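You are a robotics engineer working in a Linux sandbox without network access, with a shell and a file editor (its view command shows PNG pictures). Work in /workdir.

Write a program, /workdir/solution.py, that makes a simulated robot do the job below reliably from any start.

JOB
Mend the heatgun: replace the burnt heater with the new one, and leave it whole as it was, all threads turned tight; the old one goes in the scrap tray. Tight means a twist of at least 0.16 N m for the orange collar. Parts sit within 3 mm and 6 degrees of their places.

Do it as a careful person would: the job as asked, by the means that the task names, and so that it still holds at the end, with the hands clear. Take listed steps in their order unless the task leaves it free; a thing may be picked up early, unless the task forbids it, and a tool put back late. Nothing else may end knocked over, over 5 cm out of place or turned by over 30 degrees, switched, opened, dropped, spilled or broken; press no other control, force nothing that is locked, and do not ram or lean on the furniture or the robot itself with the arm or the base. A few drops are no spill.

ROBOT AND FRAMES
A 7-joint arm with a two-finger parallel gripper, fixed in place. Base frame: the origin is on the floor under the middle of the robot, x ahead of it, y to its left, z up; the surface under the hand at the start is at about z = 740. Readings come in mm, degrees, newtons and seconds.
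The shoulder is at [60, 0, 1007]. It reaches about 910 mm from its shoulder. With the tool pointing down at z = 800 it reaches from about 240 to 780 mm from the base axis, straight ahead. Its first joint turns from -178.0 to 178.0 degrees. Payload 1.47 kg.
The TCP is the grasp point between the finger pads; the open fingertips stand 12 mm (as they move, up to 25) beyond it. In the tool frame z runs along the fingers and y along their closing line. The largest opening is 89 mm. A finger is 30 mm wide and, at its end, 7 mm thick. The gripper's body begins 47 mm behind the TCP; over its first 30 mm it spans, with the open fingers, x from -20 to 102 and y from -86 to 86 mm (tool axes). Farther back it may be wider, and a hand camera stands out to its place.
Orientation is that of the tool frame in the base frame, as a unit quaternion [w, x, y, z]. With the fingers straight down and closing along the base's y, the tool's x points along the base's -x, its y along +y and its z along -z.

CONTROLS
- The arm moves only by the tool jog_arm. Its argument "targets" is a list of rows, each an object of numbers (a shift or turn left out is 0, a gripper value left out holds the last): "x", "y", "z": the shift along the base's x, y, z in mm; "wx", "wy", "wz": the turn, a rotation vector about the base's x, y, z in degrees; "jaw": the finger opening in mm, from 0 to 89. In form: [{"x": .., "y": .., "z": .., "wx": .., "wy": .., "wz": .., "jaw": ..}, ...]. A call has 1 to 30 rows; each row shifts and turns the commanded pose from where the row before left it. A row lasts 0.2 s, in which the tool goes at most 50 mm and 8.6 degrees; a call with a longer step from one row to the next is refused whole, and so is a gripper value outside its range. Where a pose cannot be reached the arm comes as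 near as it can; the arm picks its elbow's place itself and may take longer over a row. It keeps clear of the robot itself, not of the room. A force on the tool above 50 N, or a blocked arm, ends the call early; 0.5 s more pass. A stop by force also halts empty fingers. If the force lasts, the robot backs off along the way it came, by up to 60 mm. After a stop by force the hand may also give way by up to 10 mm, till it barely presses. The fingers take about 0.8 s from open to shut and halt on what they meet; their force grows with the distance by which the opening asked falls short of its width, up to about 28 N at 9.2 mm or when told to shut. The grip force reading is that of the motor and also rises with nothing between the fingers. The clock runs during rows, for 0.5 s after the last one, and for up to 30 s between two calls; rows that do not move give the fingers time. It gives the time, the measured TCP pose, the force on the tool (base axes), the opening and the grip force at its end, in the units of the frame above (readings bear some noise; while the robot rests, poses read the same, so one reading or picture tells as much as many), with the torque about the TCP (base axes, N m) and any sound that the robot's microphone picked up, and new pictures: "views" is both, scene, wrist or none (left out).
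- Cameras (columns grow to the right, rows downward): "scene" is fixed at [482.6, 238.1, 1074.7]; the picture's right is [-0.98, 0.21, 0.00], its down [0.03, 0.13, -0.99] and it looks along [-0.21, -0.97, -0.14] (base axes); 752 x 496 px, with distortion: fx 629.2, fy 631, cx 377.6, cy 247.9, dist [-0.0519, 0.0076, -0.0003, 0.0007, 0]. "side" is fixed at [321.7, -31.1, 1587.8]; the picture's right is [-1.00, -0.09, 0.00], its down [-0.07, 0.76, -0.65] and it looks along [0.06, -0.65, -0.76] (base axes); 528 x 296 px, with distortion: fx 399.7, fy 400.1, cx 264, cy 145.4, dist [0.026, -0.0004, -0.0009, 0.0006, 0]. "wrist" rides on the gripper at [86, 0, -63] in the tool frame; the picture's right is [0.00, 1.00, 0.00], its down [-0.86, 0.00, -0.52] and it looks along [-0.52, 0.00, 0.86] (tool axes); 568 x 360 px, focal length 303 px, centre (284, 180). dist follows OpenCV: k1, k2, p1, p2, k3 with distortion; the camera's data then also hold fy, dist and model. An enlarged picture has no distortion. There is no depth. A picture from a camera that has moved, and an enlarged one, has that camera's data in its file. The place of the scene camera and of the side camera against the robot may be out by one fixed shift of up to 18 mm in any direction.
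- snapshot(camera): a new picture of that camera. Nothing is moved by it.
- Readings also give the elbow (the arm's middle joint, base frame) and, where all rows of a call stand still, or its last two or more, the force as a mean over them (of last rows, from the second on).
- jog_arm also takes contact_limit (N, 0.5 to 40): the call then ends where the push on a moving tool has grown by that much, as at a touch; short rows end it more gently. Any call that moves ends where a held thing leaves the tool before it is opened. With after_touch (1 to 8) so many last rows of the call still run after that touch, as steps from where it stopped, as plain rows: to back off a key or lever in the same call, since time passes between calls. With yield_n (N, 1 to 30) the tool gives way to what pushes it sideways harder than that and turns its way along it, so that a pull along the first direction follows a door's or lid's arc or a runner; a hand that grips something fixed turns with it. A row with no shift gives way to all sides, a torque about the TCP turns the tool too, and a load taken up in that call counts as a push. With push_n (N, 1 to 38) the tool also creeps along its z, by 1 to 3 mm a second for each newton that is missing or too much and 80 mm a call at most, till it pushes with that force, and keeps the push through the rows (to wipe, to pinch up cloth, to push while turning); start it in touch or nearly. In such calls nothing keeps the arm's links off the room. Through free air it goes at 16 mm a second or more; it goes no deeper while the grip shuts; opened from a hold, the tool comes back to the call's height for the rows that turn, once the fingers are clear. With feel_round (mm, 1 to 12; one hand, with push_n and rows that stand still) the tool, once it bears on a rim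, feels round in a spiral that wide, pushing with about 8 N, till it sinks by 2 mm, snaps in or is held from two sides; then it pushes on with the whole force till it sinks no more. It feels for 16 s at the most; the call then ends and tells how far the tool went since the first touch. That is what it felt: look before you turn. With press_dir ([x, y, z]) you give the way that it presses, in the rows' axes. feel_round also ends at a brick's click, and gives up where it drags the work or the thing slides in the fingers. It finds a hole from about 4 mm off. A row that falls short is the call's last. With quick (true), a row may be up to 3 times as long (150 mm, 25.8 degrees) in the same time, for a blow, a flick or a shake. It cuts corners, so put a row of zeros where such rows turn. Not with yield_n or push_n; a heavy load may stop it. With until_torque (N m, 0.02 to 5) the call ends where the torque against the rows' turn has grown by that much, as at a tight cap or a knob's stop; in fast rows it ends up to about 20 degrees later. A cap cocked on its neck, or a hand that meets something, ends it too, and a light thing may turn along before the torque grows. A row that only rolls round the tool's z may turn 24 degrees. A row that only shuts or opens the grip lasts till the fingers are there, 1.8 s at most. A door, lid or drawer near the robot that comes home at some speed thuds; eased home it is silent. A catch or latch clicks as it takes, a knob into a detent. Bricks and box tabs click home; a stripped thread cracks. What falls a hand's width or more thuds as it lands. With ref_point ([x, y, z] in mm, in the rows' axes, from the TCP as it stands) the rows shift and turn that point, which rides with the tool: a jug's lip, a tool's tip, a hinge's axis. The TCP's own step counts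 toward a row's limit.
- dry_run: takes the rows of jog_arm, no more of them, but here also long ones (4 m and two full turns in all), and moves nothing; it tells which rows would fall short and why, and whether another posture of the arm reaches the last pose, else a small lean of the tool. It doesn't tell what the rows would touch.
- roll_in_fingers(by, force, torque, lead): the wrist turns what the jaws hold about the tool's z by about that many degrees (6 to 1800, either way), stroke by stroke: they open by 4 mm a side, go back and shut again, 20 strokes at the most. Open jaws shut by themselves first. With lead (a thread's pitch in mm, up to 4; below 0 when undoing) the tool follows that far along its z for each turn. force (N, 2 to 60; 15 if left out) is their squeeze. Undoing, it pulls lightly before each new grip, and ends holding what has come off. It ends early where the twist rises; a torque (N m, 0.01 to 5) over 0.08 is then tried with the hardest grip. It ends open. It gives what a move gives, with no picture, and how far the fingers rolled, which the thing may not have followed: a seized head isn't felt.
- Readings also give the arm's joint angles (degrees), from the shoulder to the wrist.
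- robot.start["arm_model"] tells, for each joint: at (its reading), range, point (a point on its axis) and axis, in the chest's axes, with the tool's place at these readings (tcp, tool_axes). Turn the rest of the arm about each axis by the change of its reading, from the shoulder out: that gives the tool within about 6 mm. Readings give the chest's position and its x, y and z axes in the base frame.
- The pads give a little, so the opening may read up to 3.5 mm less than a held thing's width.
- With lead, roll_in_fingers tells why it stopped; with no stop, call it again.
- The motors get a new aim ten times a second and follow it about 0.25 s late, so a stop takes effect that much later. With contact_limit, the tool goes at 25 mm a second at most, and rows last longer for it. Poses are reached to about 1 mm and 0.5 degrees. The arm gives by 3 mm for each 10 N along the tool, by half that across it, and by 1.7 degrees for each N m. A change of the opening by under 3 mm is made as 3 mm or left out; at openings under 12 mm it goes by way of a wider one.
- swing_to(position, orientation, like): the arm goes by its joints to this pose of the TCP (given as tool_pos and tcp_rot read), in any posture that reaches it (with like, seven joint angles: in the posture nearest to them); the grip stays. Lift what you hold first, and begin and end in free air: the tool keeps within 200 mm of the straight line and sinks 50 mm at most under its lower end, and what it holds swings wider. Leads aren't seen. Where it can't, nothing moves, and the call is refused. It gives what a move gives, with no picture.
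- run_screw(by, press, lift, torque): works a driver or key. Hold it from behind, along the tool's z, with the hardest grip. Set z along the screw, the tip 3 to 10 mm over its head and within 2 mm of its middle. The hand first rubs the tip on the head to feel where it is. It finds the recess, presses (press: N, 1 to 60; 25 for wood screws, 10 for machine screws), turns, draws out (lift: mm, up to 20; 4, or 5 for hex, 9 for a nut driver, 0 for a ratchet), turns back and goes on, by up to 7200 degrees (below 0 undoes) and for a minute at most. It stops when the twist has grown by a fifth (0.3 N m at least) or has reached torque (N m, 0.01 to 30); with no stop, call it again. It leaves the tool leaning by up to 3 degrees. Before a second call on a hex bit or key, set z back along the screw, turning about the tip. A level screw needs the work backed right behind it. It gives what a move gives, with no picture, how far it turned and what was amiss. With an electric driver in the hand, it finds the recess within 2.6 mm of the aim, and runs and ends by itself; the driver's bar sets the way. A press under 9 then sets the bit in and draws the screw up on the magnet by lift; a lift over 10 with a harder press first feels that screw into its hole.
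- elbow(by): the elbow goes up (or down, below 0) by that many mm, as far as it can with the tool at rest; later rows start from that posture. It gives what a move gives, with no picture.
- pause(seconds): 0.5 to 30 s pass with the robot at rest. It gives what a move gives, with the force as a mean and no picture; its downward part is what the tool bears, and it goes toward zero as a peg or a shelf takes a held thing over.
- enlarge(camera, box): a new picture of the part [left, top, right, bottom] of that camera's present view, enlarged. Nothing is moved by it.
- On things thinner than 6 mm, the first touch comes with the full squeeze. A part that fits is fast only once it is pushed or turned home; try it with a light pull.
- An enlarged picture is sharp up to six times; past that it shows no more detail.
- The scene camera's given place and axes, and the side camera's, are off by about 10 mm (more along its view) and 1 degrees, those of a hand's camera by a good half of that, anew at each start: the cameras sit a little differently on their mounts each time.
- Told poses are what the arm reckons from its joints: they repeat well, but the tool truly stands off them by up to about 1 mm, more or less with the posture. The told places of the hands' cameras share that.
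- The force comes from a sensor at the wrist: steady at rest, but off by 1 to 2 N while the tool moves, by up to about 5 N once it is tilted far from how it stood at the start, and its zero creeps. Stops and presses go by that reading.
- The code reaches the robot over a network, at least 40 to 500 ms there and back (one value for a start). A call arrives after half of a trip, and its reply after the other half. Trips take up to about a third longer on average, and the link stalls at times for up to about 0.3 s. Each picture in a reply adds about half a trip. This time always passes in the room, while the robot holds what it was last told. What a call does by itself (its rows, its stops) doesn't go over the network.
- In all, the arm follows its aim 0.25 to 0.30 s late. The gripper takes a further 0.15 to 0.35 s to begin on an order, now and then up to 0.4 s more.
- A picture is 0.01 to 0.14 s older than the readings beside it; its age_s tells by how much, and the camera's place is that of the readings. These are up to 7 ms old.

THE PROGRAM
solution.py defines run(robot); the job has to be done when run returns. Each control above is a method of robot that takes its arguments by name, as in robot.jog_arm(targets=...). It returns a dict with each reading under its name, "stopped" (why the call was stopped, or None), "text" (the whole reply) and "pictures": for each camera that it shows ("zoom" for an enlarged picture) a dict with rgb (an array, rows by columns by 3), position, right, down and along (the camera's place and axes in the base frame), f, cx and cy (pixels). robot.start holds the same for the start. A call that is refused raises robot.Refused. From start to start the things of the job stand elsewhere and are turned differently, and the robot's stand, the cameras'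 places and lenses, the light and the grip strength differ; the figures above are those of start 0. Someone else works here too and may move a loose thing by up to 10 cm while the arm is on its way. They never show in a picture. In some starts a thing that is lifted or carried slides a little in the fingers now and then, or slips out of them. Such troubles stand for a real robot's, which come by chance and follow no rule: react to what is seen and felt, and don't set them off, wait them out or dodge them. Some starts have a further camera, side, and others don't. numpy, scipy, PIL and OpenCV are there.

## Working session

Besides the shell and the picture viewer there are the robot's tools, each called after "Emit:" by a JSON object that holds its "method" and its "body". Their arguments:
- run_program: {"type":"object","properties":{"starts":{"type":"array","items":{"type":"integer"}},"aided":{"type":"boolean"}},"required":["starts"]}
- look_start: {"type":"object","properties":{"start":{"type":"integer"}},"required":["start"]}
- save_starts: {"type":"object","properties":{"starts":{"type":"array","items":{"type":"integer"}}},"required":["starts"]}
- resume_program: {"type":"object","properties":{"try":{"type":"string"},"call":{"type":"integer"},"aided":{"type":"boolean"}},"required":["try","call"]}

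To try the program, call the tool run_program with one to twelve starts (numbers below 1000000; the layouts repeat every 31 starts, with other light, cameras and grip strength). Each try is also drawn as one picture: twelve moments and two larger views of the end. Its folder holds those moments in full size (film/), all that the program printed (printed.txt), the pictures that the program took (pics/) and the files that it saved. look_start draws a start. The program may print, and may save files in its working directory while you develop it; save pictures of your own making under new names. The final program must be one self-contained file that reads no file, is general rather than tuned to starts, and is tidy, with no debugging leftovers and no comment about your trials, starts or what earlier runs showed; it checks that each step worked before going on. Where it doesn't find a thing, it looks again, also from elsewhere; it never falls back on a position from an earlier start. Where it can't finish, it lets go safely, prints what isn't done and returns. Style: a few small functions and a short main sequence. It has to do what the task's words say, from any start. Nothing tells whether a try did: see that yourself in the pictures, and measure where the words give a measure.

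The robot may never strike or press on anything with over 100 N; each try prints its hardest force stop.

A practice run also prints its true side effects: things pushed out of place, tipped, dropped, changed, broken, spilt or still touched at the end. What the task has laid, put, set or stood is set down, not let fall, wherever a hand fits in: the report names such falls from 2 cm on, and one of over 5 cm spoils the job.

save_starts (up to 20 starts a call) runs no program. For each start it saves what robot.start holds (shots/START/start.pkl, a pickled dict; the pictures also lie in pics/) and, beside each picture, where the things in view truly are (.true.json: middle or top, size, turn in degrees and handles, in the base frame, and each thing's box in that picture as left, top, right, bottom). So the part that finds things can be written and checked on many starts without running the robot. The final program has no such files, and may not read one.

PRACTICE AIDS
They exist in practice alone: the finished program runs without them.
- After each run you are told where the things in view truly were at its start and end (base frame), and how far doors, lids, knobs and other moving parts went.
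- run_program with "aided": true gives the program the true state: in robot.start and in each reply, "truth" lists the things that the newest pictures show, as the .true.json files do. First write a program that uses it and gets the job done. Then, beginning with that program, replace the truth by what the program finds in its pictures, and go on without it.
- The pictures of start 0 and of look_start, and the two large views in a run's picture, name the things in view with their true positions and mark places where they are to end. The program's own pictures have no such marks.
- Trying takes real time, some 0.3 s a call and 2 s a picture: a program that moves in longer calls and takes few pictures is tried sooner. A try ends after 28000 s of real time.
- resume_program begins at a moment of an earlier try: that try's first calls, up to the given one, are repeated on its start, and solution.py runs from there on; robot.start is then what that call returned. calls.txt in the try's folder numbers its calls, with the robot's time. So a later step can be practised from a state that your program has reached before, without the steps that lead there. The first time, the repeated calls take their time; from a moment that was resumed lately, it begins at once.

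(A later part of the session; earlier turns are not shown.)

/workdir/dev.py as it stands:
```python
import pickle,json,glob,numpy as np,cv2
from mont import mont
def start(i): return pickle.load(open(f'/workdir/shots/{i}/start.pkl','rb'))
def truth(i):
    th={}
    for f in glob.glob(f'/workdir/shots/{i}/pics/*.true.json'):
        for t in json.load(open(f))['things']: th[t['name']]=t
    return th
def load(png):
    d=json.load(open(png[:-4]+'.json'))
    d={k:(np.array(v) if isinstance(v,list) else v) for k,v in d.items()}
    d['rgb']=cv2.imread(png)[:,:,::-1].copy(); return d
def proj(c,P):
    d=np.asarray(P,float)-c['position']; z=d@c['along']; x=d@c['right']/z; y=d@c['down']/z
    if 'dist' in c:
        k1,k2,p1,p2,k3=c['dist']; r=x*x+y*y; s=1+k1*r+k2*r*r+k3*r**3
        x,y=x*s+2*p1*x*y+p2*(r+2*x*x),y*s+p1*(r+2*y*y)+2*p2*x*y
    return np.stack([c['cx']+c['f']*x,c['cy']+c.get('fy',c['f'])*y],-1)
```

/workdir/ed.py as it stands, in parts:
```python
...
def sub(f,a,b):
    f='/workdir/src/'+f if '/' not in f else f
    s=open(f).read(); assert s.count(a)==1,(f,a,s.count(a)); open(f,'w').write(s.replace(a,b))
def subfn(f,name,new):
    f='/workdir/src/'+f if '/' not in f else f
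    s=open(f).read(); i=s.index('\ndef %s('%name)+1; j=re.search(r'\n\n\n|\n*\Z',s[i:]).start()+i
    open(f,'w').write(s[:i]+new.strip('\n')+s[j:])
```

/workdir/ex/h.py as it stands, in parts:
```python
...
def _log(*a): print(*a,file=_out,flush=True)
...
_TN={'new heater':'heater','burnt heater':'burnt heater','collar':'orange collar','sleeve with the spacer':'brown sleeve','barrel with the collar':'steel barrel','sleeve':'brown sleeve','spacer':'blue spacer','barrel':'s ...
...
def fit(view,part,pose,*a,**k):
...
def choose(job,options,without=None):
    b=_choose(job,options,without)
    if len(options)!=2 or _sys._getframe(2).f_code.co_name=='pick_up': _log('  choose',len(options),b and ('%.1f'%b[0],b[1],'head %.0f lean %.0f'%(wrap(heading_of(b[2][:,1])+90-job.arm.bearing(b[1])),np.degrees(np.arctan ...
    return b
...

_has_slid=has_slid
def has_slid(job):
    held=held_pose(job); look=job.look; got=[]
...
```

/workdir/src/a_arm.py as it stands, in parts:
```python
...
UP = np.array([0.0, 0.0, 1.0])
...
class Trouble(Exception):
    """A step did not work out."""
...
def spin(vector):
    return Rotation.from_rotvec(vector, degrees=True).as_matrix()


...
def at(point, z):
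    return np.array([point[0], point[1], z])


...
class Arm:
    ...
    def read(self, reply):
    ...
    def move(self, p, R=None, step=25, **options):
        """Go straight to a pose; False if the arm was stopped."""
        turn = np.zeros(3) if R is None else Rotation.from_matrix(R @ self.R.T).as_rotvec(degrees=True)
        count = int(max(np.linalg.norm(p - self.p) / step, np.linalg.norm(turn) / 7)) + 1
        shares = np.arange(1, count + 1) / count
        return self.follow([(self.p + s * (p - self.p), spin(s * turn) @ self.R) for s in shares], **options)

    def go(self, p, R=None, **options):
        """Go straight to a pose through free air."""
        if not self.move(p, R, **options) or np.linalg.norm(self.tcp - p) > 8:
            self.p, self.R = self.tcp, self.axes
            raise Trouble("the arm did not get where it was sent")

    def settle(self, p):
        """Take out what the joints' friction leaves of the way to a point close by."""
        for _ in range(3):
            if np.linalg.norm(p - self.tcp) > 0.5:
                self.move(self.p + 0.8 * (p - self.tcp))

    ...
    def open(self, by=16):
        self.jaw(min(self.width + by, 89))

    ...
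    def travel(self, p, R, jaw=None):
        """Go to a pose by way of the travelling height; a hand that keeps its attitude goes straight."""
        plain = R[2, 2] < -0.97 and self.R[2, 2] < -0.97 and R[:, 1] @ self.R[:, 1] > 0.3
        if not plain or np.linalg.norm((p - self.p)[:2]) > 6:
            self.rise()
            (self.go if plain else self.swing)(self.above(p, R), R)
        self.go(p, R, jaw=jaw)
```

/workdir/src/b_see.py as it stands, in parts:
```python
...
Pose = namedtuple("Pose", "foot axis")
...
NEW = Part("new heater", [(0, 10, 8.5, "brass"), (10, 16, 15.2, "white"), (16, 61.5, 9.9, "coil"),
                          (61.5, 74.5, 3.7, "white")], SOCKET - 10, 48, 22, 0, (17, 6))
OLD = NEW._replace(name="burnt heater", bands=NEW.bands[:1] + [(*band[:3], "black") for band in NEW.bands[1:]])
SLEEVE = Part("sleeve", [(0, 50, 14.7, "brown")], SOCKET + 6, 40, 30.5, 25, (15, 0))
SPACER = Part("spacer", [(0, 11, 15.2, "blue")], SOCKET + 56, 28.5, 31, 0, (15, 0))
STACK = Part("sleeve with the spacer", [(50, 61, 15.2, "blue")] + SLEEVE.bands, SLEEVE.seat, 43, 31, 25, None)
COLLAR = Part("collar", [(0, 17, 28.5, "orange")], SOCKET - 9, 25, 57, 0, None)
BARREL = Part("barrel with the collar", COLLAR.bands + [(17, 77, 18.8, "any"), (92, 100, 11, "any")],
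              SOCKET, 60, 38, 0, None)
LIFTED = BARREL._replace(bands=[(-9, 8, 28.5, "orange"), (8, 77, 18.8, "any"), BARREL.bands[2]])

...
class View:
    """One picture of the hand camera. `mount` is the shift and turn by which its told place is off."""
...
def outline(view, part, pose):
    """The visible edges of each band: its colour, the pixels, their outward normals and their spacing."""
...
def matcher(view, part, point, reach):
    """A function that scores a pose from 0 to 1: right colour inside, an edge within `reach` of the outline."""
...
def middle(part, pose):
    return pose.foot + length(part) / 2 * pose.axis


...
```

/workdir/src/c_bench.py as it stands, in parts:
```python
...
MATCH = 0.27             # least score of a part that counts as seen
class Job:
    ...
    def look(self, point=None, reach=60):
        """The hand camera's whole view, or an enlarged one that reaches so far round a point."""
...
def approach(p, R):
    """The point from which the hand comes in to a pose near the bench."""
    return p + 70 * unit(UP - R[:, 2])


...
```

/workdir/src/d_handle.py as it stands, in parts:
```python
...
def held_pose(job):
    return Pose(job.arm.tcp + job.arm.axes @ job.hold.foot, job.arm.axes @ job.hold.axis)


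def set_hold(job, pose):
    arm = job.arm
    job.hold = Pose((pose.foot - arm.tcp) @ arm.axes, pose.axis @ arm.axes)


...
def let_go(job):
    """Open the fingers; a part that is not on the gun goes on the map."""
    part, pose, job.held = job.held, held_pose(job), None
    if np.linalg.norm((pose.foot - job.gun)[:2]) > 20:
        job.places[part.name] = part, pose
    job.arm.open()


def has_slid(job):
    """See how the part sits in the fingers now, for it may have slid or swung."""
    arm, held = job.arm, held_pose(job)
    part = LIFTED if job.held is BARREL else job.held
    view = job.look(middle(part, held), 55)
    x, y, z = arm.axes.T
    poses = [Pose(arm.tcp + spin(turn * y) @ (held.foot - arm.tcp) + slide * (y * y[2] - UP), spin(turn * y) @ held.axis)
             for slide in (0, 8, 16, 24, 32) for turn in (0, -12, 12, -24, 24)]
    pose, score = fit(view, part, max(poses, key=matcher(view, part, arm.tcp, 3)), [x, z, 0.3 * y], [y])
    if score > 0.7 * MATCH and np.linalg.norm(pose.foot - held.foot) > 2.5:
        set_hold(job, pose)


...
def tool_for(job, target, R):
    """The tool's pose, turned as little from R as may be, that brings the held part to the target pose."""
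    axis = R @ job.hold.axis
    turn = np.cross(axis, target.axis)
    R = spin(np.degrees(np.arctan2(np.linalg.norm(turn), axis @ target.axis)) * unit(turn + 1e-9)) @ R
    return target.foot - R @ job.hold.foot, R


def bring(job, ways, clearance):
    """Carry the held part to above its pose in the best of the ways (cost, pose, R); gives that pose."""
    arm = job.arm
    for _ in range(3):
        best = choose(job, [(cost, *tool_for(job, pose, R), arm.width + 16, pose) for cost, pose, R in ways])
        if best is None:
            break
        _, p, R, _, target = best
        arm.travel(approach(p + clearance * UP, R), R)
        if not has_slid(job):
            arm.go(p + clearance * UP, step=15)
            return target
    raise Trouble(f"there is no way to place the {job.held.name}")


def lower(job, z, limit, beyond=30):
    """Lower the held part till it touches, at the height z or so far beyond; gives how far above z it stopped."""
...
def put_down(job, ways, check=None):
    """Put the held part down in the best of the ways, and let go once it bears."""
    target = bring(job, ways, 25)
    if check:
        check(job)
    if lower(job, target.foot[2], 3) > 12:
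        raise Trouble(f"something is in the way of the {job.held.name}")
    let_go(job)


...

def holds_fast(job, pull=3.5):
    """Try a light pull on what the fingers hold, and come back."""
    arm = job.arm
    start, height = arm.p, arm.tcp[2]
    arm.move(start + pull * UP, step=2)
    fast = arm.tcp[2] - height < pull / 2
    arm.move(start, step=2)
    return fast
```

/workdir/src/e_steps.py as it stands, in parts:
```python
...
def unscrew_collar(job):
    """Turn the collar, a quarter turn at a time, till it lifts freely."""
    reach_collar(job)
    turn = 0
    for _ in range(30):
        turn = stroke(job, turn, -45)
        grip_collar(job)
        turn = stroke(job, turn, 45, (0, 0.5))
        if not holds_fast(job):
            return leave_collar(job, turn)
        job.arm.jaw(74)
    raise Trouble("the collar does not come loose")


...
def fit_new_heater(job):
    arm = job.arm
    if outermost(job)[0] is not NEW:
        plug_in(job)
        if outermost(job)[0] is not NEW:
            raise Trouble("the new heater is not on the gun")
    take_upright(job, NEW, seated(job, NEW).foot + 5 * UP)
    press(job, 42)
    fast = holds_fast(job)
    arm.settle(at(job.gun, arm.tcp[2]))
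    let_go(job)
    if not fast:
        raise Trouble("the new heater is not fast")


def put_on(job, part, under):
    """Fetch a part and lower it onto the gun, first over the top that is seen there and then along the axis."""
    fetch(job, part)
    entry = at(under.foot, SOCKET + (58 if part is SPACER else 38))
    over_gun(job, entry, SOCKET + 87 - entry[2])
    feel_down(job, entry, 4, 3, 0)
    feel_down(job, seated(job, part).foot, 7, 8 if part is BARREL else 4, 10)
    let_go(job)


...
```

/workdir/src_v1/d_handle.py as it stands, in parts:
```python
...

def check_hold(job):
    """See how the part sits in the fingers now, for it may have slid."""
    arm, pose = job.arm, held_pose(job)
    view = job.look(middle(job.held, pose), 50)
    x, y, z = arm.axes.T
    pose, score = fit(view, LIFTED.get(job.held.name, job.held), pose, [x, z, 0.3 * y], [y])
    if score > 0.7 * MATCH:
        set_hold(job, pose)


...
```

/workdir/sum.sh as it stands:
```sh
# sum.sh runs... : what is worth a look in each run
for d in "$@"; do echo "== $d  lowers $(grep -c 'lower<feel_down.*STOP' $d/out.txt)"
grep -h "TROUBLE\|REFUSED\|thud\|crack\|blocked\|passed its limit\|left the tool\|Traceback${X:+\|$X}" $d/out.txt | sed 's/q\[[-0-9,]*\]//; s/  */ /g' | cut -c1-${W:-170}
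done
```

```bash
cd /workdir && head -20 off.py && cat > t12.py <<'EOF'
import glob,pickle,sys,numpy as np
exec(''.join(open(f).read() for f in sorted(glob.glob('src/[a-e]_*.py'))))
np.set_printoptions(precision=1,suppress=True,linewidth=200)
P={p.name:p for p in (NEW,OLD,STACK,SLEEVE,SPACER,BARREL)}
def data(pat='runs/02[6-9]*/hold*.pkl'):
    for f in sorted(glob.glob(pat)):
        d=pickle.load(open(f,'rb')); part=P[d['name']]; part=LIFTED if part is BARREL else part
        yield f,d,part,View(d['pic'],d['wood'],d['mount']),Pose(*d['held'])
if __name__=='__main__':
  for f,d,part,view,held in data():
    x,y,z=d['axes'].T; t=d['truth']
    err=lambda p:(p.foot+t['size'][2]/2*p.axis-t['centre'])@d['axes']
    s=[matcher(view,part,d['tcp'],r)(held) for r in (3,2,1)]
    p,sc=fit(view,part,held,[x,z,0.3*y],[y]); p2,sc2=fit(view,part,held,[-held.axis,0.3*np.cross(y,held.axis),0.3*y],[y])
    ang=lambda p:np.degrees(np.cross(held.axis,p.axis)@y)
    print(f[5:15],part.name[:6],'kin',err(held),np.round(np.array(s)*100),'| fit',err(p),'%.0f %.2f'%(ang(p),sc),'| ax',err(p2),'%.0f %.2f'%(ang(p2),sc2))
EOF
python3 t12.py
```

```text
import json,glob,time,re
from dev import *
np.set_printoptions(precision=2,suppress=True,linewidth=170)
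import os
for f in sorted(glob.glob('/workdir/src/[a-e]_*.py')): exec(open(f).read())
def dataset(d):
    log=json.load(open(d+'/log.json')); fs=[f for f in sorted(glob.glob(d+'/pics/*.png')) if '/000_' not in f]; out={}
    for e in log:
        e['wide']=load(fs.pop(0)); e['z']=load(fs.pop(0)) if e['zoom'] else None; out[e['tag']]=e
    return out
def draw(view,part,pose,im=None,col=(0,255,0)):
    im=view.picture['rgb'][:,:,::-1].copy() if im is None else im
    for c,p,n,s in outline(view,part,pose):
        for q in p[::2]: cv2.circle(im,(int(round(q[0]*16)),int(round(q[1]*16))),12,col,-1,cv2.LINE_AA,4)
    return im
DIRS=[os.path.dirname(f) for f in sorted(glob.glob('/workdir/runs/01[34]_*/log.json'))]
026_start0 barrel kin [ 0.9 -0.7 -0.2] [52. 51. 48.] | fit [-1.4 -0.8  3.4] -0 0.53 | ax [-0.8 -0.8  2.8] -1 0.53
026_start0 sleeve kin [ 1.4 -0.5  0. ] [53. 51. 45.] | fit [ 1.2 -0.9  0.3] 0 0.44 | ax [ 1.  -0.9  0.7] 0 0.45
026_start0 burnt  kin [ 0.7 -1.1  0.5] [50. 48. 43.] | fit [ 2.2 -0.8 -1.1] -4 0.45 | ax [ 0.6 -0.9 -1.4] 1 0.44
026_start0 new he kin [ 0.4 -0.5  0.6] [27. 25. 20.] | fit [-2.1 -1.2  3.9] 1 0.21 | ax [-0.1 -0.5  0.1] 1 0.19
026_start0 new he kin [-0.4 -0.9  1.4] [34. 34. 31.] | fit [ 1.1 -0.8 -5.2] -4 0.30 | ax [-0.3 -1.   0.6] -0 0.34
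026_start0 new he kin [-1.3 -0.3  1.2] [36. 37. 35.] | fit [-0.5 -0.5  0.1] 0 0.36 | ax [-0.9 -0.5  0.5] -0 0.36
026_start0 sleeve kin [ 0.6 -1.1  0.5] [55. 52. 46.] | fit [ 1.  -1.4 -0.1] 0 0.46 | ax [ 1.  -1.4 -0. ] 0 0.46
026_start0 barrel kin [ 0.9 -0.7  0.5] [51. 50. 47.] | fit [-2.7 -0.9  5.4] 1 0.52 | ax [-1.9 -1.   4.7] 0 0.52
026_start7 barrel kin [ 0.5 -0.1 -0.9] [51. 49. 47.] | fit [-1.4  0.3  3.9] -2 0.49 | ax [-0.7  0.2  0.7] -0 0.48
026_start7 sleeve kin [-0.5 -0.   0.5] [53. 50. 40.] | fit [-1.4  0.4  0.6] 1 0.47 | ax [-1.   0.3  0.2] 1 0.47
026_start7 burnt  kin [-0.7 -0.2 -0.2] [42. 38. 32.] | fit [-5.4  1.8  2. ] -2 0.40 | ax [-1.5  0.9 -0.8] -4 0.38
026_start7 new he kin [-0.5 -0.3 -0.1] [58. 57. 51.] | fit [-0.7 -0.1  0.5] 1 0.51 | ax [-0.6 -0.1  0.4] 1 0.51
026_start7 new he kin [-3.  -0.3  1.2] [34. 34. 32.] | fit [-8.9 -0.1 -5. ] -3 0.25 | ax [-2.3  0.4  0.2] -0 0.33
026_start7 new he kin [-2.1 -0.2  0.9] [35. 36. 32.] | fit [-2.1  0.4 -0.3] -0 0.36 | ax [-2.   0.4 -0.4] -0 0.36
026_start7 sleeve kin [-0.4 -0.2 -0.6] [54. 52. 46.] | fit [ 0.9  0.1 -1.6] 0 0.45 | ax [ 0.3  0.3 -0.9] 1 0.45
026_start7 barrel kin [ 1.6 -0.1 -0.2] [52. 50. 49.] | fit [-0.8  0.1  3.6] 0 0.50 | ax [-0.2  0.   2.5] -0 0.49
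026_start7 barrel kin [ 1.3 -0.5  1.1] [52. 51. 47.] | fit [-1.3 -0.1  3.3] 4 0.49 | ax [ 0.  -0.2  1.1] 3 0.47
026_start8 barrel kin [-0.5 -0.1 -0.5] [50. 51. 49.] | fit [-2.9  0.1  3.9] -0 0.55 | ax [-2.4  0.2  3.4] -0 0.54
026_start8 sleeve kin [-0.6 -0.4 -0.4] [54. 50. 44.] | fit [-1.9 -0.1  0.4] 1 0.45 | ax [-1.7 -0.1  0.3] 1 0.45
026_start8 burnt  kin [ 0.1  0.2 -0.2] [26. 27. 27.] | fit [ 1.8  0.2 -1.2] -6 0.30 | ax [ 1.1  0.2 -0.6] -5 0.30
026_start8 new he kin [-2.8 -0.1  1.6] [46. 45. 36.] | fit [-3.3 -2.   1.1] -0 0.39 | ax [-2.8 -2.   1.4] -0 0.40
026_start8 new he kin [-2.1 -0.2  1.2] [38. 38. 38.] | fit [-1.3  0.   0. ] 0 0.39 | ax [-2.   0.1  0.7] -0 0.39
026_start8 new he kin [-1.4  0.2  0.9] [38. 39. 38.] | fit [-1.6  0.5  0.3] -0 0.39 | ax [-1.6  0.5  0.4] -0 0.39
026_start8 sleeve kin [0.6 0.  0.1] [52. 49. 43.] | fit [0.2 0.2 0.5] -0 0.42 | ax [-0.2  0.2  0.9] -0 0.43
026_start8 barrel kin [-1.3 -0.4 -0.3] [48. 49. 46.] | fit [-3.6  0.1  5.5] 0 0.53 | ax [-3.   0.3  4.9] 0 0.53
```

```bash
cd /workdir && cat > t13.py <<'EOF'
from t12 import *
import t12
def slid(view,part,held,axes,tcp,lain):
    x,y,z=axes.T; centre=middle(part,held)
    score=matcher(view,part,tcp,2.5)
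    def moved(way,by,turn): 
        R=spin(turn*y); return Pose(centre+by*way+R@(held.foot-centre),R@held.axis)
    ways=[(-held.axis,by) for by in range(0,37,4)]+[(z,by) for by in (4,8,12)]*lain
    (way,by),turn=max(((w,t) for w in ways for t in range(-28,29,7)),key=lambda c:score(moved(*c[0],c[1]))-0.001*(c[0][1]+abs(c[1])))
    pose,s=fit(view,part,moved(way,by,turn),[0.4*way],[0.6*y])
    return pose,score(pose)/max(score(held),.01),s
if __name__=='__main__':
  for f,d,part,view,held in data():
    if part is LIFTED: part=BARREL._replace(bands=[(-12,6,28.5,'orange'),(8,77,18.8,'any'),BARREL.bands[2]])
    x,y,z=d['axes'].T; c=middle(part,held); lain=abs(held.axis@z)<.8; out=[]
    for sl,zs,tu in [(0,0,0),(5,0,0),(10,0,0),(25,0,0),(0,0,10),(0,0,-20),(15,0,12)]+[(0,4,0),(0,8,0)]*lain:
        R=spin(tu*y); b=Pose(c+sl*(R@held.axis)-zs*z+R@(held.foot-c),R@held.axis)
        p,r,s=slid(view,part,b,d['axes'],d['tcp'],int(lain))
        e=p.foot-held.foot; a=np.degrees(np.cross(held.axis,p.axis)@y)
        out.append('%.1f[%.0f %.0f %.0f]'%(r,e@held.axis,e@np.cross(y,held.axis),a))
    print(f[13:15],part.name[:6],' '.join(out))
EOF
sed -i 's/\*lain:/*int(lain):/' t13.py; time python3 t13.py
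```

```text
t0 barrel 1.0[-4 2 -3] 1.1[-3 2 -3] 1.2[-1 2 -2] 1.5[-3 2 -3] 1.4[-3 2 -3] 1.6[-5 3 -1] 1.5[-1 2 -2]
t0 sleeve 1.0[-0 -0 0] 1.2[0 0 -0] 1.5[0 0 -0] 3.7[0 0 -0] 1.3[-0 -0 0] 2.4[-0 -0 0] 2.1[0 0 -0]
t0 burnt  1.1[-11 14 -22] 1.1[-9 15 -23] 1.1[1 3 -4] 1.0[19 -1 1] 1.3[-5 11 -19] 1.0[-10 26 -31] 1.1[2 1 -0]
t0 new he 1.1[7 -22 27] 1.5[6 -17 25] 1.9[7 -17 27] 2.3[6 -17 25] 1.1[7 -22 28] 1.4[-33 6 9] 2.2[6 -16 25] 1.2[7 -22 27] 1.2[-33 -2 14]
t0 new he 1.7[-2 -29 24] 2.1[4 -27 25] 2.5[11 -25 27] 2.9[-11 9 -14] 2.3[-2 -29 24] 1.4[-8 18 -22] 1.8[15 -23 27] 1.3[-9 17 -21] 1.2[-0 17 -14]
t0 new he 1.6[-2 -29 24] 1.8[4 -28 25] 2.3[11 -26 28] 2.7[-0 0 -1] 2.3[-2 -29 24] 1.3[-0 1 -1] 1.8[14 -24 25] 1.1[0 1 -0] 1.2[0 1 -0]
t0 sleeve 1.0[0 -0 0] 1.1[0 -0 0] 1.4[0 -0 0] 3.3[0 -0 0] 1.3[0 -0 0] 2.2[1 -0 0] 1.9[0 0 0]
t0 barrel 1.1[-9 4 -5] 1.2[-14 5 -6] 1.3[-14 5 -6] 1.7[-3 2 -2] 1.4[-6 3 -4] 1.7[-10 4 -1] 1.5[-3 2 -3]
t7 barrel 1.1[-10 4 -5] 1.2[-10 4 -5] 1.2[-8 3 -4] 1.6[-10 4 -5] 1.4[-6 3 -4] 1.5[-7 3 -1] 1.5[-3 2 -3]
t7 sleeve 1.0[1 -0 1] 1.1[1 -0 1] 1.4[1 -0 1] 3.9[1 -0 1] 1.3[1 -0 1] 2.3[2 -1 1] 2.1[1 -0 1]
t7 burnt  1.3[-7 16 -25] 1.3[-7 16 -25] 1.3[-7 16 -25] 1.5[-7 16 -25] 1.6[-6 14 -24] 1.1[-16 22 -23] 1.5[-3 12 -21]
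t7 new he 1.0[-0 -1 1] 1.6[-0 -1 1] 2.5[-0 -1 2] 7.4[-0 -1 1] 1.4[-0 -1 1] 1.6[-0 -1 1] 4.3[-0 -1 1] 1.3[-0 -1 1] 2.1[-0 -1 1]
t7 new he 1.5[-2 -24 20] 1.8[4 -22 21] 2.2[11 -24 26] 2.7[-8 15 -24] 1.9[-2 -25 21] 1.3[-6 12 -15] 1.6[15 -22 26] 1.2[-5 12 -12] 1.2[6 12 -6]
t7 new he 1.5[-2 -26 22] 1.8[5 -21 21] 2.1[11 -24 26] 2.4[-3 1 -2] 2.1[-2 -26 23] 1.4[-1 1 -1] 1.6[15 -22 26] 1.4[-2 -23 20] 1.2[1 1 -0]
t7 sleeve 1.0[-0 -0 1] 1.2[-0 -0 1] 1.4[-0 -0 1] 3.9[-0 -0 1] 1.3[-0 -1 1] 2.2[-0 -0 1] 2.0[-0 -0 1]
t7 barrel 1.1[-9 4 -4] 1.2[-7 3 -4] 1.3[-7 4 -4] 1.7[-7 3 -4] 1.4[-6 3 -5] 1.6[-9 4 -1] 1.5[-4 2 -3]
t7 barrel 1.0[-3 -0 0] 1.1[-6 0 -0] 1.3[-4 -0 0] 1.7[-6 0 -0] 1.4[-6 0 -1] 1.6[-5 0 2] 1.4[-3 -0 -1]
t8 barrel 1.1[-2 1 -2] 1.1[-2 1 -2] 1.1[-2 1 -2] 1.5[-2 1 -2] 1.5[-19 6 -10] 1.4[-5 2 -0] 1.3[-2 1 -2]
t8 sleeve 1.0[1 -0 0] 1.1[1 -0 0] 1.4[1 -0 0] 3.2[1 -0 0] 1.3[1 -0 0] 2.3[1 -1 0] 1.9[1 0 0]
t8 burnt  1.5[-4 22 -34] 1.5[-3 22 -34] 1.6[-3 22 -34] 1.7[-3 22 -34] 1.5[-5 12 -20] 1.1[-10 26 -30] 1.4[-4 10 -17]
t8 new he 1.0[-2 0 -0] 1.8[-2 0 -0] 2.5[-2 0 -0] 5.3[-2 0 -0] 1.0[-2 0 -0] 1.0[-2 0 -0] 3.5[-2 -0 0] 1.2[-0 0 -0] 1.9[-0 0 -0]
t8 new he 1.7[-2 -35 28] 2.0[5 -29 27] 2.5[11 -26 26] 3.1[21 -18 27] 2.0[-1 -27 24] 1.3[-9 18 -22] 1.5[16 -26 29] 1.3[-10 18 -22] 1.3[-1 17 -15]
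t8 new he 1.6[-2 -34 28] 2.0[4 -29 26] 2.5[11 -26 26] 3.3[20 -17 26] 2.3[-2 -34 28] 1.3[-1 1 -1] 1.7[14 -26 27] 1.6[-2 -28 24] 1.2[0 1 -0]
t8 sleeve 1.0[-0 0 -0] 1.2[-0 0 -0] 1.4[0 0 -0] 3.4[-0 0 -0] 1.4[-0 0 -0] 2.2[-0 0 -0] 2.0[0 0 -0]
t8 barrel 1.1[-4 1 -1] 1.2[-13 4 -4] 1.2[-4 1 -1] 1.5[-4 1 -1] 1.4[-18 4 -9] 1.8[-8 2 1] 1.4[-19 5 -10]
real	0m38.786s
user	0m38.166s
sys	0m0.665s
```

```bash
cd /workdir && cat > t13.py <<'EOF'
from t12 import *
def slid(view,part,held,tcp):
    score=matcher(view,part,tcp,1.5)
    S=np.array([score(Pose(held.foot-by*held.axis,held.axis)) for by in range(-6,37)])
    return S.argmax()-6,S.max()/max(S[6],.01),S.max()
if __name__=='__main__':
  for f,d,part,view,held in data():
    if part is LIFTED: part=BARREL._replace(bands=[(-11,7,28.5,'orange'),(9,77,18.8,'any'),BARREL.bands[2]])
    out=[]
    for sl in (0,5,10,20,30):
        by,r,s=slid(view,part,Pose(held.foot+sl*held.axis,held.axis),d['tcp']); out.append('%3d(%.2f)'%(by-sl,r))
    print(f[13:15],part.name[:6],'%.2f'%s,' '.join(out))
EOF
time python3 t13.py
```

```text
t0 barrel 0.53   3(1.05)   3(1.13)   3(1.23)   3(1.47)   3(1.79)
t0 sleeve 0.49   0(1.00)   0(1.45)   0(1.76)   0(4.41)   0(6.48)
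t0 burnt  0.48  -4(1.04)  -4(1.01)  -4(1.13)  -4(1.04)  -4(1.18)
t0 new he 0.23   0(1.00)   0(1.41)   0(1.72)   0(2.34)   0(2.65)
t0 new he 0.34   1(1.01)   1(1.46)   1(1.85)   1(2.47)   1(2.47)
t0 new he 0.36   1(1.00)   1(1.37)   1(1.84)   1(2.74)   1(3.30)
t0 sleeve 0.50  -1(1.00)  -1(1.35)  -1(1.66)  -1(3.33)  -1(5.46)
t0 barrel 0.51   3(1.03)   3(1.11)   3(1.20)   3(1.53)   3(1.90)
t7 barrel 0.50   3(1.02)   3(1.09)   3(1.23)   3(1.44)   3(1.65)
t7 sleeve 0.50  -2(1.07)  -2(1.28)  -2(1.78)  -2(3.61)  -2(6.15)
t7 burnt  0.39  -5(1.08)  -5(1.00)  -5(1.11)  -5(1.05)  -5(1.17)
t7 new he 0.55   0(1.00)   0(2.07)   0(3.35)   0(8.54)   0(9.59)
t7 new he 0.33   0(1.00)   0(1.34)   0(1.69)   0(2.15)   0(2.30)
t7 new he 0.36   2(1.02)   2(1.43)   2(1.86)   2(2.44)   2(2.70)
t7 sleeve 0.50   0(1.00)   0(1.38)   0(1.64)   0(3.54)   0(5.92)
t7 barrel 0.51   4(1.02)   4(1.11)   4(1.32)   4(1.56)   4(1.68)
t7 barrel 0.53   6(1.05)   6(1.17)   6(1.39)   6(1.60)   6(1.77)
t8 barrel 0.54   4(1.07)   4(1.10)   4(1.19)   4(1.45)   4(1.79)
t8 sleeve 0.49  -1(1.01)  -1(1.35)  -1(1.69)  -1(3.57)  -1(5.99)
t8 burnt  0.27  -1(1.01)  -1(1.05)  -1(1.15)  -1(1.08)  -1(1.35)
t8 new he 0.46   1(1.09)   1(1.94)   1(2.63)   1(4.39)   1(6.52)
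t8 new he 0.39   1(1.02)   1(1.43)   1(1.86)   1(2.40)   1(2.98)
t8 new he 0.39   2(1.01)   2(1.46)   2(1.98)   2(2.73)   2(3.47)
t8 sleeve 0.46   0(1.00)   0(1.47)   0(1.81)   0(3.78)   0(6.31)
t8 barrel 0.54   5(1.11)   5(1.20)   5(1.33)   5(1.61)   5(1.98)
real	0m4.401s
user	0m4.516s
sys	0m0.071s
```

```bash
cd /workdir && cat > t14.py <<'EOF'
from t12 import *
ims=[]
for f,d,part,view,held in data():
    if part is LIFTED or part is OLD:
        im=view.picture['rgb'][:,:,::-1].copy()
        for c,px,n,sp in outline(view,part,held):
            for q in px[::2]: cv2.circle(im,(int(q[0]*16),int(q[1]*16)),12,(0,255,0),-1,cv2.LINE_AA,4)
        ims.append(im)
cv2.imwrite('v/m2.png',np.vstack([np.hstack([ims[0],ims[3],ims[7]]),np.hstack([ims[1],ims[4],ims[9]])]))
EOF
python3 t14.py
```

```text
(no output)
```

View /workdir/v/m2.png

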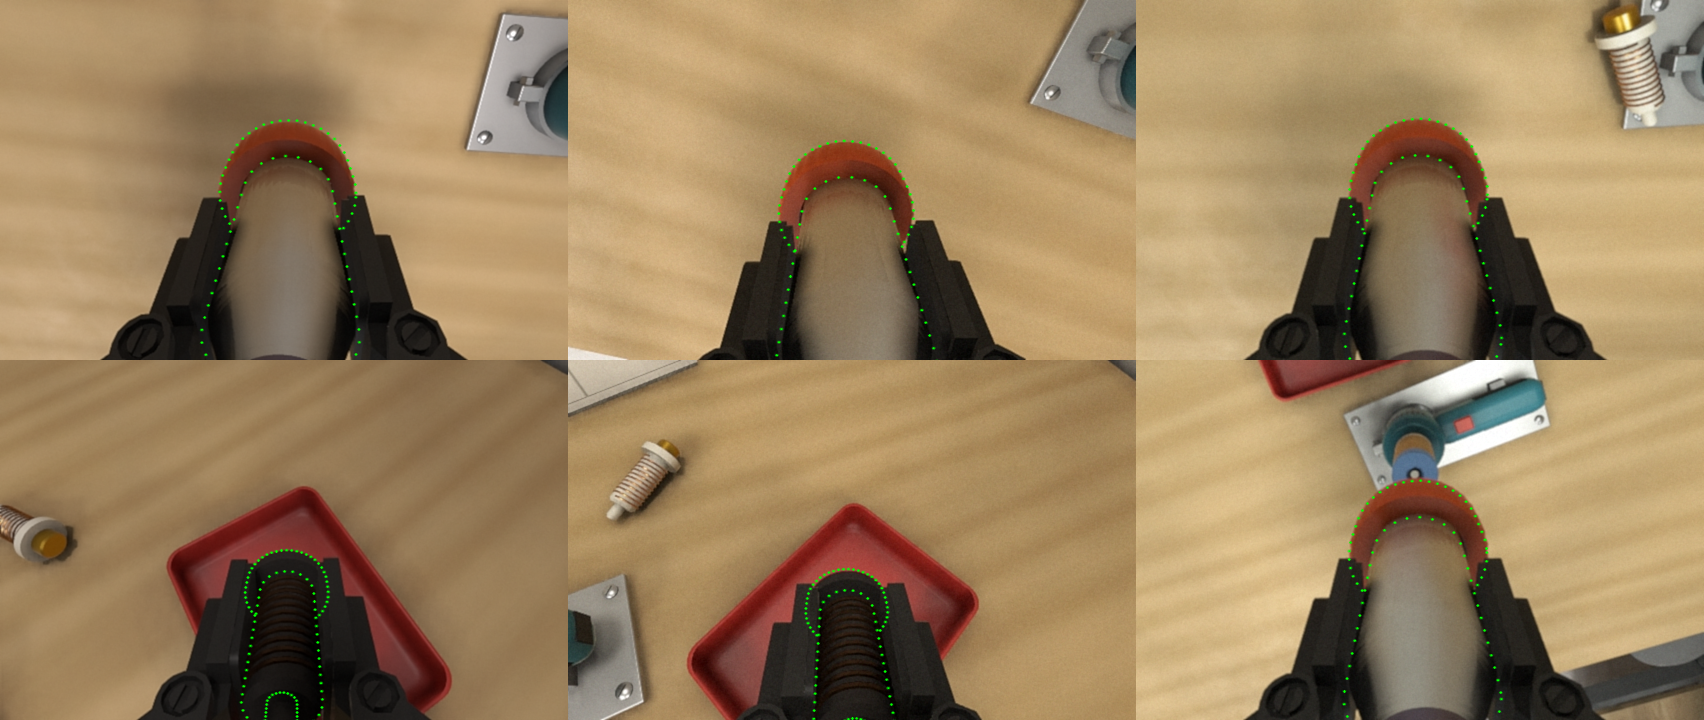

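```bash
cd /workdir && sed -i "s/    if part is LIFTED: part=.*/    if part is not LIFTED: continue\n    part=BARREL._replace(bands=[(-9,8,28.5,'orange')])/" t13.py && python3 t13.py
```

```text
t0 barrel 0.43   1(1.00)   1(1.09)   1(1.21)   1(1.66)   1(2.26)
t0 barrel 0.45   1(1.00)   1(1.09)   1(1.26)   1(1.90)   1(3.44)
t7 barrel 0.48   2(1.01)   2(1.09)   2(1.31)   2(1.88)   2(2.65)
t7 barrel 0.50   1(1.01)   1(1.11)   1(1.37)   1(2.08)   1(2.74)
t7 barrel 0.53   6(1.06)   6(1.25)   6(1.71)   6(2.22)   6(3.01)
t8 barrel 0.48   3(1.02)   3(1.16)   3(1.35)   3(1.78)   3(2.58)
t8 barrel 0.50   5(1.06)   5(1.25)   5(1.64)   5(1.90)   5(2.77)
```

```bash
cd /workdir && python3 - <<'EOF'
import sys; sys.path.insert(0,'/workdir')
from ed import *
D='d_handle.py'; E='e_steps.py'
for f in (D,E):
    s=open('src/'+f).read().replace('has_slid','check_hold'); open('src/'+f,'w').write(s)
subfn(D,'check_hold','''
def check_hold(job):
    """See whether the part has slid along its axis in the fingers, and allow for that."""
    part, (foot, axis) = LIFTED if job.held is BARREL else job.held, held_pose(job)
    score = matcher(job.look(middle(job.held, Pose(foot, axis)), 55), part, job.arm.tcp, 1.5)
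    scores = [score(Pose(foot - slide * axis, axis)) for slide in range(36)]
    if np.argmax(scores) > 3 and max(scores) > max(1.12 * scores[0], 0.7 * MATCH):
        set_hold(job, Pose(foot - np.argmax(scores) * axis, axis))
''')
subfn(D,'bring','''
def bring(job, ways, clearance):
    """Carry the held part to above its pose in the best of the ways (cost, pose, R); gives that pose."""
    arm = job.arm
    best = choose(job, [(cost, *tool_for(job, pose, R), arm.width + 16, pose) for cost, pose, R in ways])
    if best is None:
        raise Trouble(f"there is no way to place the {job.held.name}")
    _, p, R, _, target = best
    arm.travel(approach(p + clearance * UP, R), R)
    check_hold(job)
    arm.go(target.foot + clearance * UP - R @ job.hold.foot, step=15)
    return target
''')
subfn(D,'holds_fast','''
def holds_fast(job):
    """Pull lightly on what the fingers hold till it either resists or follows, and come back."""
    arm = job.arm
    start, height, rest = arm.p, arm.tcp[2], arm.force[2]
    for pull in (3.5, 6, 8.5, 11):
        arm.move(start + pull * UP, step=2)
        follows = arm.tcp[2] > height + 2
        if follows or rest - arm.force[2] > 3:
            break
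    arm.move(start, step=2)
    return not follows
''')
sub(D,'if lower(job, target.foot[2], 3) > 12:','if lower(job, target.foot[2], 3) > 15:')
sub('b_see.py','LIFTED = BARREL._replace(bands=[(-9, 8, 28.5, "orange"), (8, 77, 18.8, "any"), BARREL.bands[2]])','LIFTED = COLLAR._replace(bands=[(-11, 6, 28.5, "orange")])   # the collar as it hangs from the lifted barrel')
sub(E,'8 if part is BARREL else 4','8 if part is BARREL else 5')
sub(E,'''    fast = holds_fast(job)
    arm.settle(at(job.gun, arm.tcp[2]))
    let_go(job)
    if not fast:
        raise Trouble("the new heater is not fast")
''','''    if not holds_fast(job):
        raise Trouble("the new heater is not fast")
    arm.settle(at(job.gun, arm.tcp[2]))
    let_go(job)
''')
h=open('ex/h.py').read(); h=h[:h.index('\n_has_slid=')]+'''
_check_hold=check_hold
def check_hold(job):
    old=job.hold; _check_hold(job); held=held_pose(job)
    t=_S.get('now',{}).get(_TN.get(job.held.name)); e=''
    if t: e='ERR %s tilt %.1f/%s'%(held.foot+t['size'][2]/2*held.axis-t['centre'],np.degrees(np.arccos(held.axis[2])),t['tilt'])
    _log('  check_hold','SLID %.0f'%np.linalg.norm(old.foot-job.hold.foot) if old is not job.hold else '',job.held.name,e)
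'''
open('ex/h.py','w').write(h)
EOF
grep "holds_fast<unscrew" runs/026_start7/out.txt | sed -n '1,4p;23,30p' | cut -c1-110; grep "jaw<grip_collar" runs/026_start7/out.txt | head -2 | cut -c1-110;  sed -i 's/TROUBLE\\|/TROUBLE\\|SLID\\|/' sum.sh; sh mk.sh ex/h.py && echo ok
```

```text
   #38 74s holds_fast<unscrew_collar p[507.3 443.  842.3] F[-0.5 -1.4 -7.4] Tz-0.04 w58.0 q[24,57,-4,89,-83,-6
   #39 76s holds_fast<unscrew_collar p[507.3 443.1 842.2] F[-1.7 -3.1  0.1] Tz-0.08 w58.0 q[24,57,-4,89,-83,-6
   #44 88s holds_fast<unscrew_collar p[507.4 443.7 841.7] F[-0.3  1.2 -7.7] Tz-0.04 w57.7 q[24,58,-4,88,-83,-6
   #45 90s holds_fast<unscrew_collar p[507.4 443.7 841.7] F[-1.7 -1.2 -0.1] Tz-0.05 w57.7 q[24,58,-4,88,-83,-6
   #104 234s holds_fast<unscrew_collar p[507.2 443.2 841.9] F[ 0.1 -1.3 -9.4] Tz-0.06 w57.7 q[31,58,-13,89,-78
   #105 236s holds_fast<unscrew_collar p[507.2 443.2 841.8] F[-1.4 -2.2 -0.3] Tz-0.11 w57.7 q[31,58,-13,89,-78
   #110 248s holds_fast<unscrew_collar p[507.6 443.2 844.7] F[-0.8  0.6 -0.1] Tz-0.09 w57.7 q[32,58,-15,88,-77
   #111 250s holds_fast<unscrew_collar p[507.4 443.6 842.3] F[-0.8  0.4  0. ] Tz-0.08 w57.7 q[32,59,-15,88,-77
   #36 69s jaw<grip_collar p[499.4 450.8 841.6] F[-2.4 -0.6  0.4] Tz-0.01 w58.0 q[70,58,-1,89,85,-60,-36]   
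   #42 83s jaw<grip_collar p[500.1 451.1 841.6] F[0.  0.2 0. ] Tz0.00 w57.7 q[70,58,-1,89,86,-60,-36]   
ok
```

Emit:
{"method": "run_program", "body": {"starts": [1,2,9,10,11,12], "aided": true}}

```text
start 1: the program ran to its end; ended at 706 s after 424 calls; force stops 0; side effects: none; picture: runs/027_start1/film.png
truly, at the start (base frame, mm): steel barrel middle [380.0, -578.0, 878.0], turned -135.0 degrees; heater middle [260.0, -794.0, 753.0], turned 26.0 degrees; orange collar middle [380.0, -578.0, 829.0], turned -135.0 degrees; gun scrap top [168.0, -625.0, 744.0], turned -144.0 degrees
truly, at the end (base frame, mm): steel barrel middle [380.0, -578.0, 878.0], turned -134.0 degrees; heater middle [380.0, -578.0, 856.0], turned 97.0 degrees; orange collar middle [380.0, -578.0, 829.0], turned -41.0 degrees; burnt heater middle [167.0, -629.0, 757.0], turned -173.0 degrees; gun scrap top [169.0, -626.0, 744.0], turned -144.0 degrees; scrap tray middle [169.0, -626.0, 755.0], turned -144.0 degrees; leaflet middle [601.0, -681.0, 873.0], turned -152.0 degrees
Trouble: the barrel with the collar is not where it was.
The collar is tight: 0.79 N m.
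The heatgun is mended.

start 2: the program ran to its end; ended at 757 s after 389 calls; force stops 0; side effects: none; picture: runs/027_start2/film.png
truly, at the start (base frame, mm): steel barrel middle [40.0, 628.0, 878.0], turned 0.0 degrees; heater middle [254.0, 727.0, 753.0], turned -79.0 degrees; orange collar middle [40.0, 628.0, 829.0], turned 0.0 degrees; gun scrap top [218.0, 506.0, 744.0], turned -35.0 degrees
truly, at the end (base frame, mm): steel barrel middle [40.0, 629.0, 878.0], turned -2.0 degrees; heater middle [40.0, 628.0, 856.0], turned -91.0 degrees; orange collar middle [40.0, 628.0, 829.0], turned 86.0 degrees; burnt heater middle [206.0, 510.0, 757.0], turned -31.0 degrees; gun scrap top [218.0, 506.0, 744.0], turned -35.0 degrees; scrap tray middle [218.0, 506.0, 755.0], turned -35.0 degrees
The collar is tight: 0.65 N m.
The heatgun is mended.

start 9: the program ran to its end; ended at 726 s after 408 calls; force stops 0; side effects: none; picture: runs/027_start9/film.png
truly, at the start (base frame, mm): steel barrel middle [190.0, 628.0, 878.0], turned 0.0 degrees; heater middle [308.0, 711.0, 753.0], turned -6.0 degrees; orange collar middle [190.0, 628.0, 829.0], turned 0.0 degrees; gun scrap top [423.0, 551.0, 744.0], turned 29.0 degrees
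truly, at the end (base frame, mm): steel barrel middle [190.0, 628.0, 878.0], turned -2.0 degrees; heater middle [190.0, 628.0, 856.0], turned -79.0 degrees; orange collar middle [190.0, 628.0, 829.0], turned 44.0 degrees; burnt heater middle [427.0, 544.0, 757.0], turned 1.0 degrees; gun scrap top [423.0, 552.0, 744.0], turned 29.0 degrees; scrap tray middle [423.0, 552.0, 755.0], turned 29.0 degrees
The collar is tight: 0.90 N m.
The heatgun is mended.

start 10: the program ran to its end; ended at 665 s after 409 calls; force stops 0; side effects: none; picture: runs/027_start10/film.png
truly, at the start (base frame, mm): steel barrel middle [190.0, 628.0, 878.0], turned 0.0 degrees; heater middle [377.0, 728.0, 753.0], turned -95.0 degrees; orange collar middle [190.0, 628.0, 829.0], turned 0.0 degrees; gun scrap top [458.0, 544.0, 744.0], turned 138.0 degrees
truly, at the end (base frame, mm): steel barrel middle [189.0, 628.0, 878.0], turned -4.0 degrees; heater middle [190.0, 628.0, 856.0], turned -124.0 degrees; orange collar middle [190.0, 628.0, 829.0], turned 86.0 degrees; burnt heater middle [458.0, 546.0, 757.0], turned -34.0 degrees; gun scrap top [458.0, 545.0, 744.0], turned 138.0 degrees; scrap tray middle [458.0, 545.0, 755.0], turned 138.0 degrees
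The collar is tight: 1.05 N m.
The heatgun is mended.

start 11: the program ran to its end; ended at 686 s after 415 calls; force stops 0; side effects: none; picture: runs/027_start11/film.png
truly, at the start (base frame, mm): steel barrel middle [508.0, 451.0, 878.0], turned -45.0 degrees; heater middle [687.0, 415.0, 753.0], turned -105.0 degrees; orange collar middle [508.0, 451.0, 829.0], turned -45.0 degrees; gun scrap top [629.0, 233.0, 744.0], turned 73.0 degrees; scrap tray middle [629.0, 233.0, 755.0], turned 73.0 degrees
truly, at the end (base frame, mm): steel barrel middle [507.0, 451.0, 878.0], turned -7.0 degrees; heater middle [507.0, 451.0, 856.0], turned -112.0 degrees; orange collar middle [508.0, 451.0, 829.0], turned 81.0 degrees; burnt heater middle [622.0, 235.0, 757.0], turned -68.0 degrees; gun scrap top [629.0, 233.0, 744.0], turned 73.0 degrees; scrap tray middle [629.0, 233.0, 755.0], turned 73.0 degrees
The collar is tight: 0.66 N m.
The heatgun is mended.

start 12: the program ran to its end; ended at 709 s after 409 calls; force stops 0; side effects: none; picture: runs/027_start12/film.png
truly, at the start (base frame, mm): steel barrel middle [90.0, 628.0, 878.0], turned 0.0 degrees; heater middle [382.0, 739.0, 753.0], turned 158.0 degrees; orange collar middle [90.0, 628.0, 829.0], turned 0.0 degrees; gun scrap top [337.0, 556.0, 744.0], turned -19.0 degrees; scrap tray middle [337.0, 556.0, 755.0], turned -19.0 degrees
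truly, at the end (base frame, mm): steel barrel middle [91.0, 628.0, 878.0], turned 11.0 degrees; heater middle [90.0, 628.0, 856.0], turned -113.0 degrees; orange collar middle [90.0, 628.0, 829.0], turned 51.0 degrees; burnt heater middle [334.0, 561.0, 757.0], turned -22.0 degrees; gun scrap top [338.0, 556.0, 744.0], turned -19.0 degrees; scrap tray middle [338.0, 556.0, 755.0], turned -19.0 degrees; leaflet middle [79.0, 838.0, 873.0], turned -4.0 degrees
The collar is tight: 0.68 N m.
The heatgun is mended.
```

```bash
cd /workdir && sh sum.sh runs/027_*; for d in runs/027_*; do grep -h "  state" $d/out.txt | tail -1 | grep -o "'\(blue spacer\|brown sleeve\|heater\|steel barrel\)': ([^)]*)" | tr '\n' ' '; echo; done; grep -B12 -A14 TROUBLE runs/027_start1/out.txt | sed 's/q\[[-0-9,]*\]//; s/  */ /g' | cut -c1-150
```

```text
== runs/027_start1  lowers 2
TROUBLE Trouble the barrel with the collar is not where it was
== runs/027_start10  lowers 2
 #235 swing_to REFUSED it found no way there; nothing moved
== runs/027_start11  lowers 2
 #240 swing_to REFUSED it found no way there; nothing moved
== runs/027_start12  lowers 2
== runs/027_start2  lowers 2
 #219 swing_to REFUSED it found no way there; nothing moved
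== runs/027_start9  lowers 2
'steel barrel': ([380.0, -578.0, 878.0], 0) 'heater': ([380.0, -578.0, 856.0], 0) 'blue spacer': ([380.0, -578.0, 890.0], 0) 'brown sleeve': ([380.0, -579.0, 859.0], 0) 
'steel barrel': ([189.0, 628.0, 878.0], 0) 'heater': ([190.0, 628.0, 856.0], 0) 'blue spacer': ([189.0, 628.0, 890.0], 0) 'brown sleeve': ([190.0, 628.0, 859.0], 0) 
'steel barrel': ([507.0, 451.0, 878.0], 0) 'heater': ([507.0, 451.0, 856.0], 1) 'blue spacer': ([507.0, 451.0, 890.0], 1) 'brown sleeve': ([508.0, 451.0, 859.0], 1) 
'steel barrel': ([91.0, 628.0, 878.0], 0) 'heater': ([90.0, 628.0, 856.0], 0) 'blue spacer': ([90.0, 627.0, 890.0], 0) 'brown sleeve': ([90.0, 628.0, 859.0], 0) 
'steel barrel': ([40.0, 629.0, 878.0], 0) 'heater': ([40.0, 628.0, 856.0], 0) 'blue spacer': ([40.0, 628.0, 890.0], 0) 'brown sleeve': ([40.0, 628.0, 859.0], 0) 
'steel barrel': ([190.0, 628.0, 878.0], 0) 'heater': ([190.0, 628.0, 856.0], 1) 'blue spacer': ([190.0, 629.0, 890.0], 1) 'brown sleeve': ([190.0, 629.0, 859.0], 1) 
 #314 490s travel<outermost p[ 379.7 -577.2 962.6] F[0.6 0.2 0. ] Tz0.00 w70.1 
 fit053 #315 outermost collar s0.00 foot[ 379.7 -578. 819. ] moved[0. 0. 0.] turn0.0 ERR [ -90.3 -197. 79.5] tilt 0.0/0
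 fit054 #315 outermost sleeve with the spacer s0.52 foot[ 379.6 -578. 834. ] moved[-0.1 0. 0. ] turn0.0 ERR [-0.4 1. 0. ] tilt 0.0/0
 outermost ('sleeve with the spacer', array([-0.1, 0. , 6. ]))
 #316 492s rise<travel p[ 379.7 -576.9 1014.4] F[ 0.7 -0.2 -0.2] Tz0.00 w70.1 
 #317 493s rise<travel p[ 380. -577. 1014.6] F[ 0.7 -0.2 -0.2] Tz0.00 w70.1 
 #318 495s swing<travel p[ 435.3 -349.1 1048.3] F[ 0. -0.4 0. ] Tz0.03 w70.1 
 #319 496s travel<overlook p[ 435.4 -349. 1048.3] F[-0.1 -0.4 -0.3] Tz0.03 w70.1 
 fit055 #321 resting_pose barrel with the collar s0.30 foot[ 205. -562.4 740. ] moved[-7.3 17. 0. ] turn0.0 ERR [-264. -181.4 0. ] tilt 0.0/0
 #322 498s swing<travel p[ 206.9 -561.9 1015. ] F[0.9 0. 0. ] Tz-0.01 w70.1 
 #323 501s travel<pick_up p[ 204.7 -562.5 885.1] F[1.1 0. 0. ] Tz-0.02 w70.1 
 fit056 #324 look_again barrel with the collar s0.12 foot[ 209.5 -566.5 740. ] moved[ 4.6 -4.1 0. ] turn0.0 ERR [-259.5 -185.5 0. ] tilt 0.0/0
TROUBLE Trouble the barrel with the collar is not where it was
 #325 503s jaw<open p[ 204.8 -562.4 885. ] F[ 1. -0.1 0.1] Tz-0.01 w85.9 
 #326 505s rise<free_hand p[ 205.4 -562. 954.3] F[0.9 0. 0. ] Tz0.00 w85.9 
 #327 507s rise<free_hand p[ 204.7 -562.2 1015.3] F[ 0.9 -0.2 -0.1] Tz0.01 w85.9 
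STEP put the sleeve, the spacer and the barrel back call 327 t 506.6
 #328 509s travel<outermost p[ 379.3 -577.6 1014.4] F[ 0.8 0. -0.3] Tz-0.01 w85.9 
 #329 510s travel<outermost p[ 379.1 -577.9 963.3] F[0.5 0. 0.3] Tz-0.01 w70.1 
 fit057 #330 outermost collar s0.00 foot[ 379.7 -578. 819. ] moved[0. 0. 0.] turn0.0 ERR [ -90.3 -197. 79.5] tilt 0.0/0
 fit058 #330 outermost sleeve with the spacer s0.54 foot[ 379.1 -577.9 834. ] moved[-0.6 0.1 0. ] turn0.0 ERR [-0.9 1.1 0. ] tilt 0.0/0
 outermost ('sleeve with the spacer', array([-0.6, 0.1, 6. ]))
 #331 512s rise<travel p[ 380.1 -577.6 1013.8] F[ 0.7 -0.1 0. ] Tz0.00 w70.1 
 #332 513s rise<travel p[ 380. -577.8 1014.1] F[ 0.8 -0.1 0.1] Tz0.00 w70.1 
 #333 515s swing<travel p[ 191.4 -511. 1046.9] F[ 0.9 -0.2 -0.3] Tz-0.05 w70.1 
 #334 516s travel<overlook p[ 191.8 -511.2 1046.8] F[ 1. -0.2 -0.4] Tz-0.05 w70.1 
 fit059 #336 resting_pose barrel with the collar s0.45 foot[ 469.6 -380.4 740. ] moved[-0.7 2.5 0. ] turn0.0 ERR [0.6 0.6 0. ] tilt 0.0/0
```

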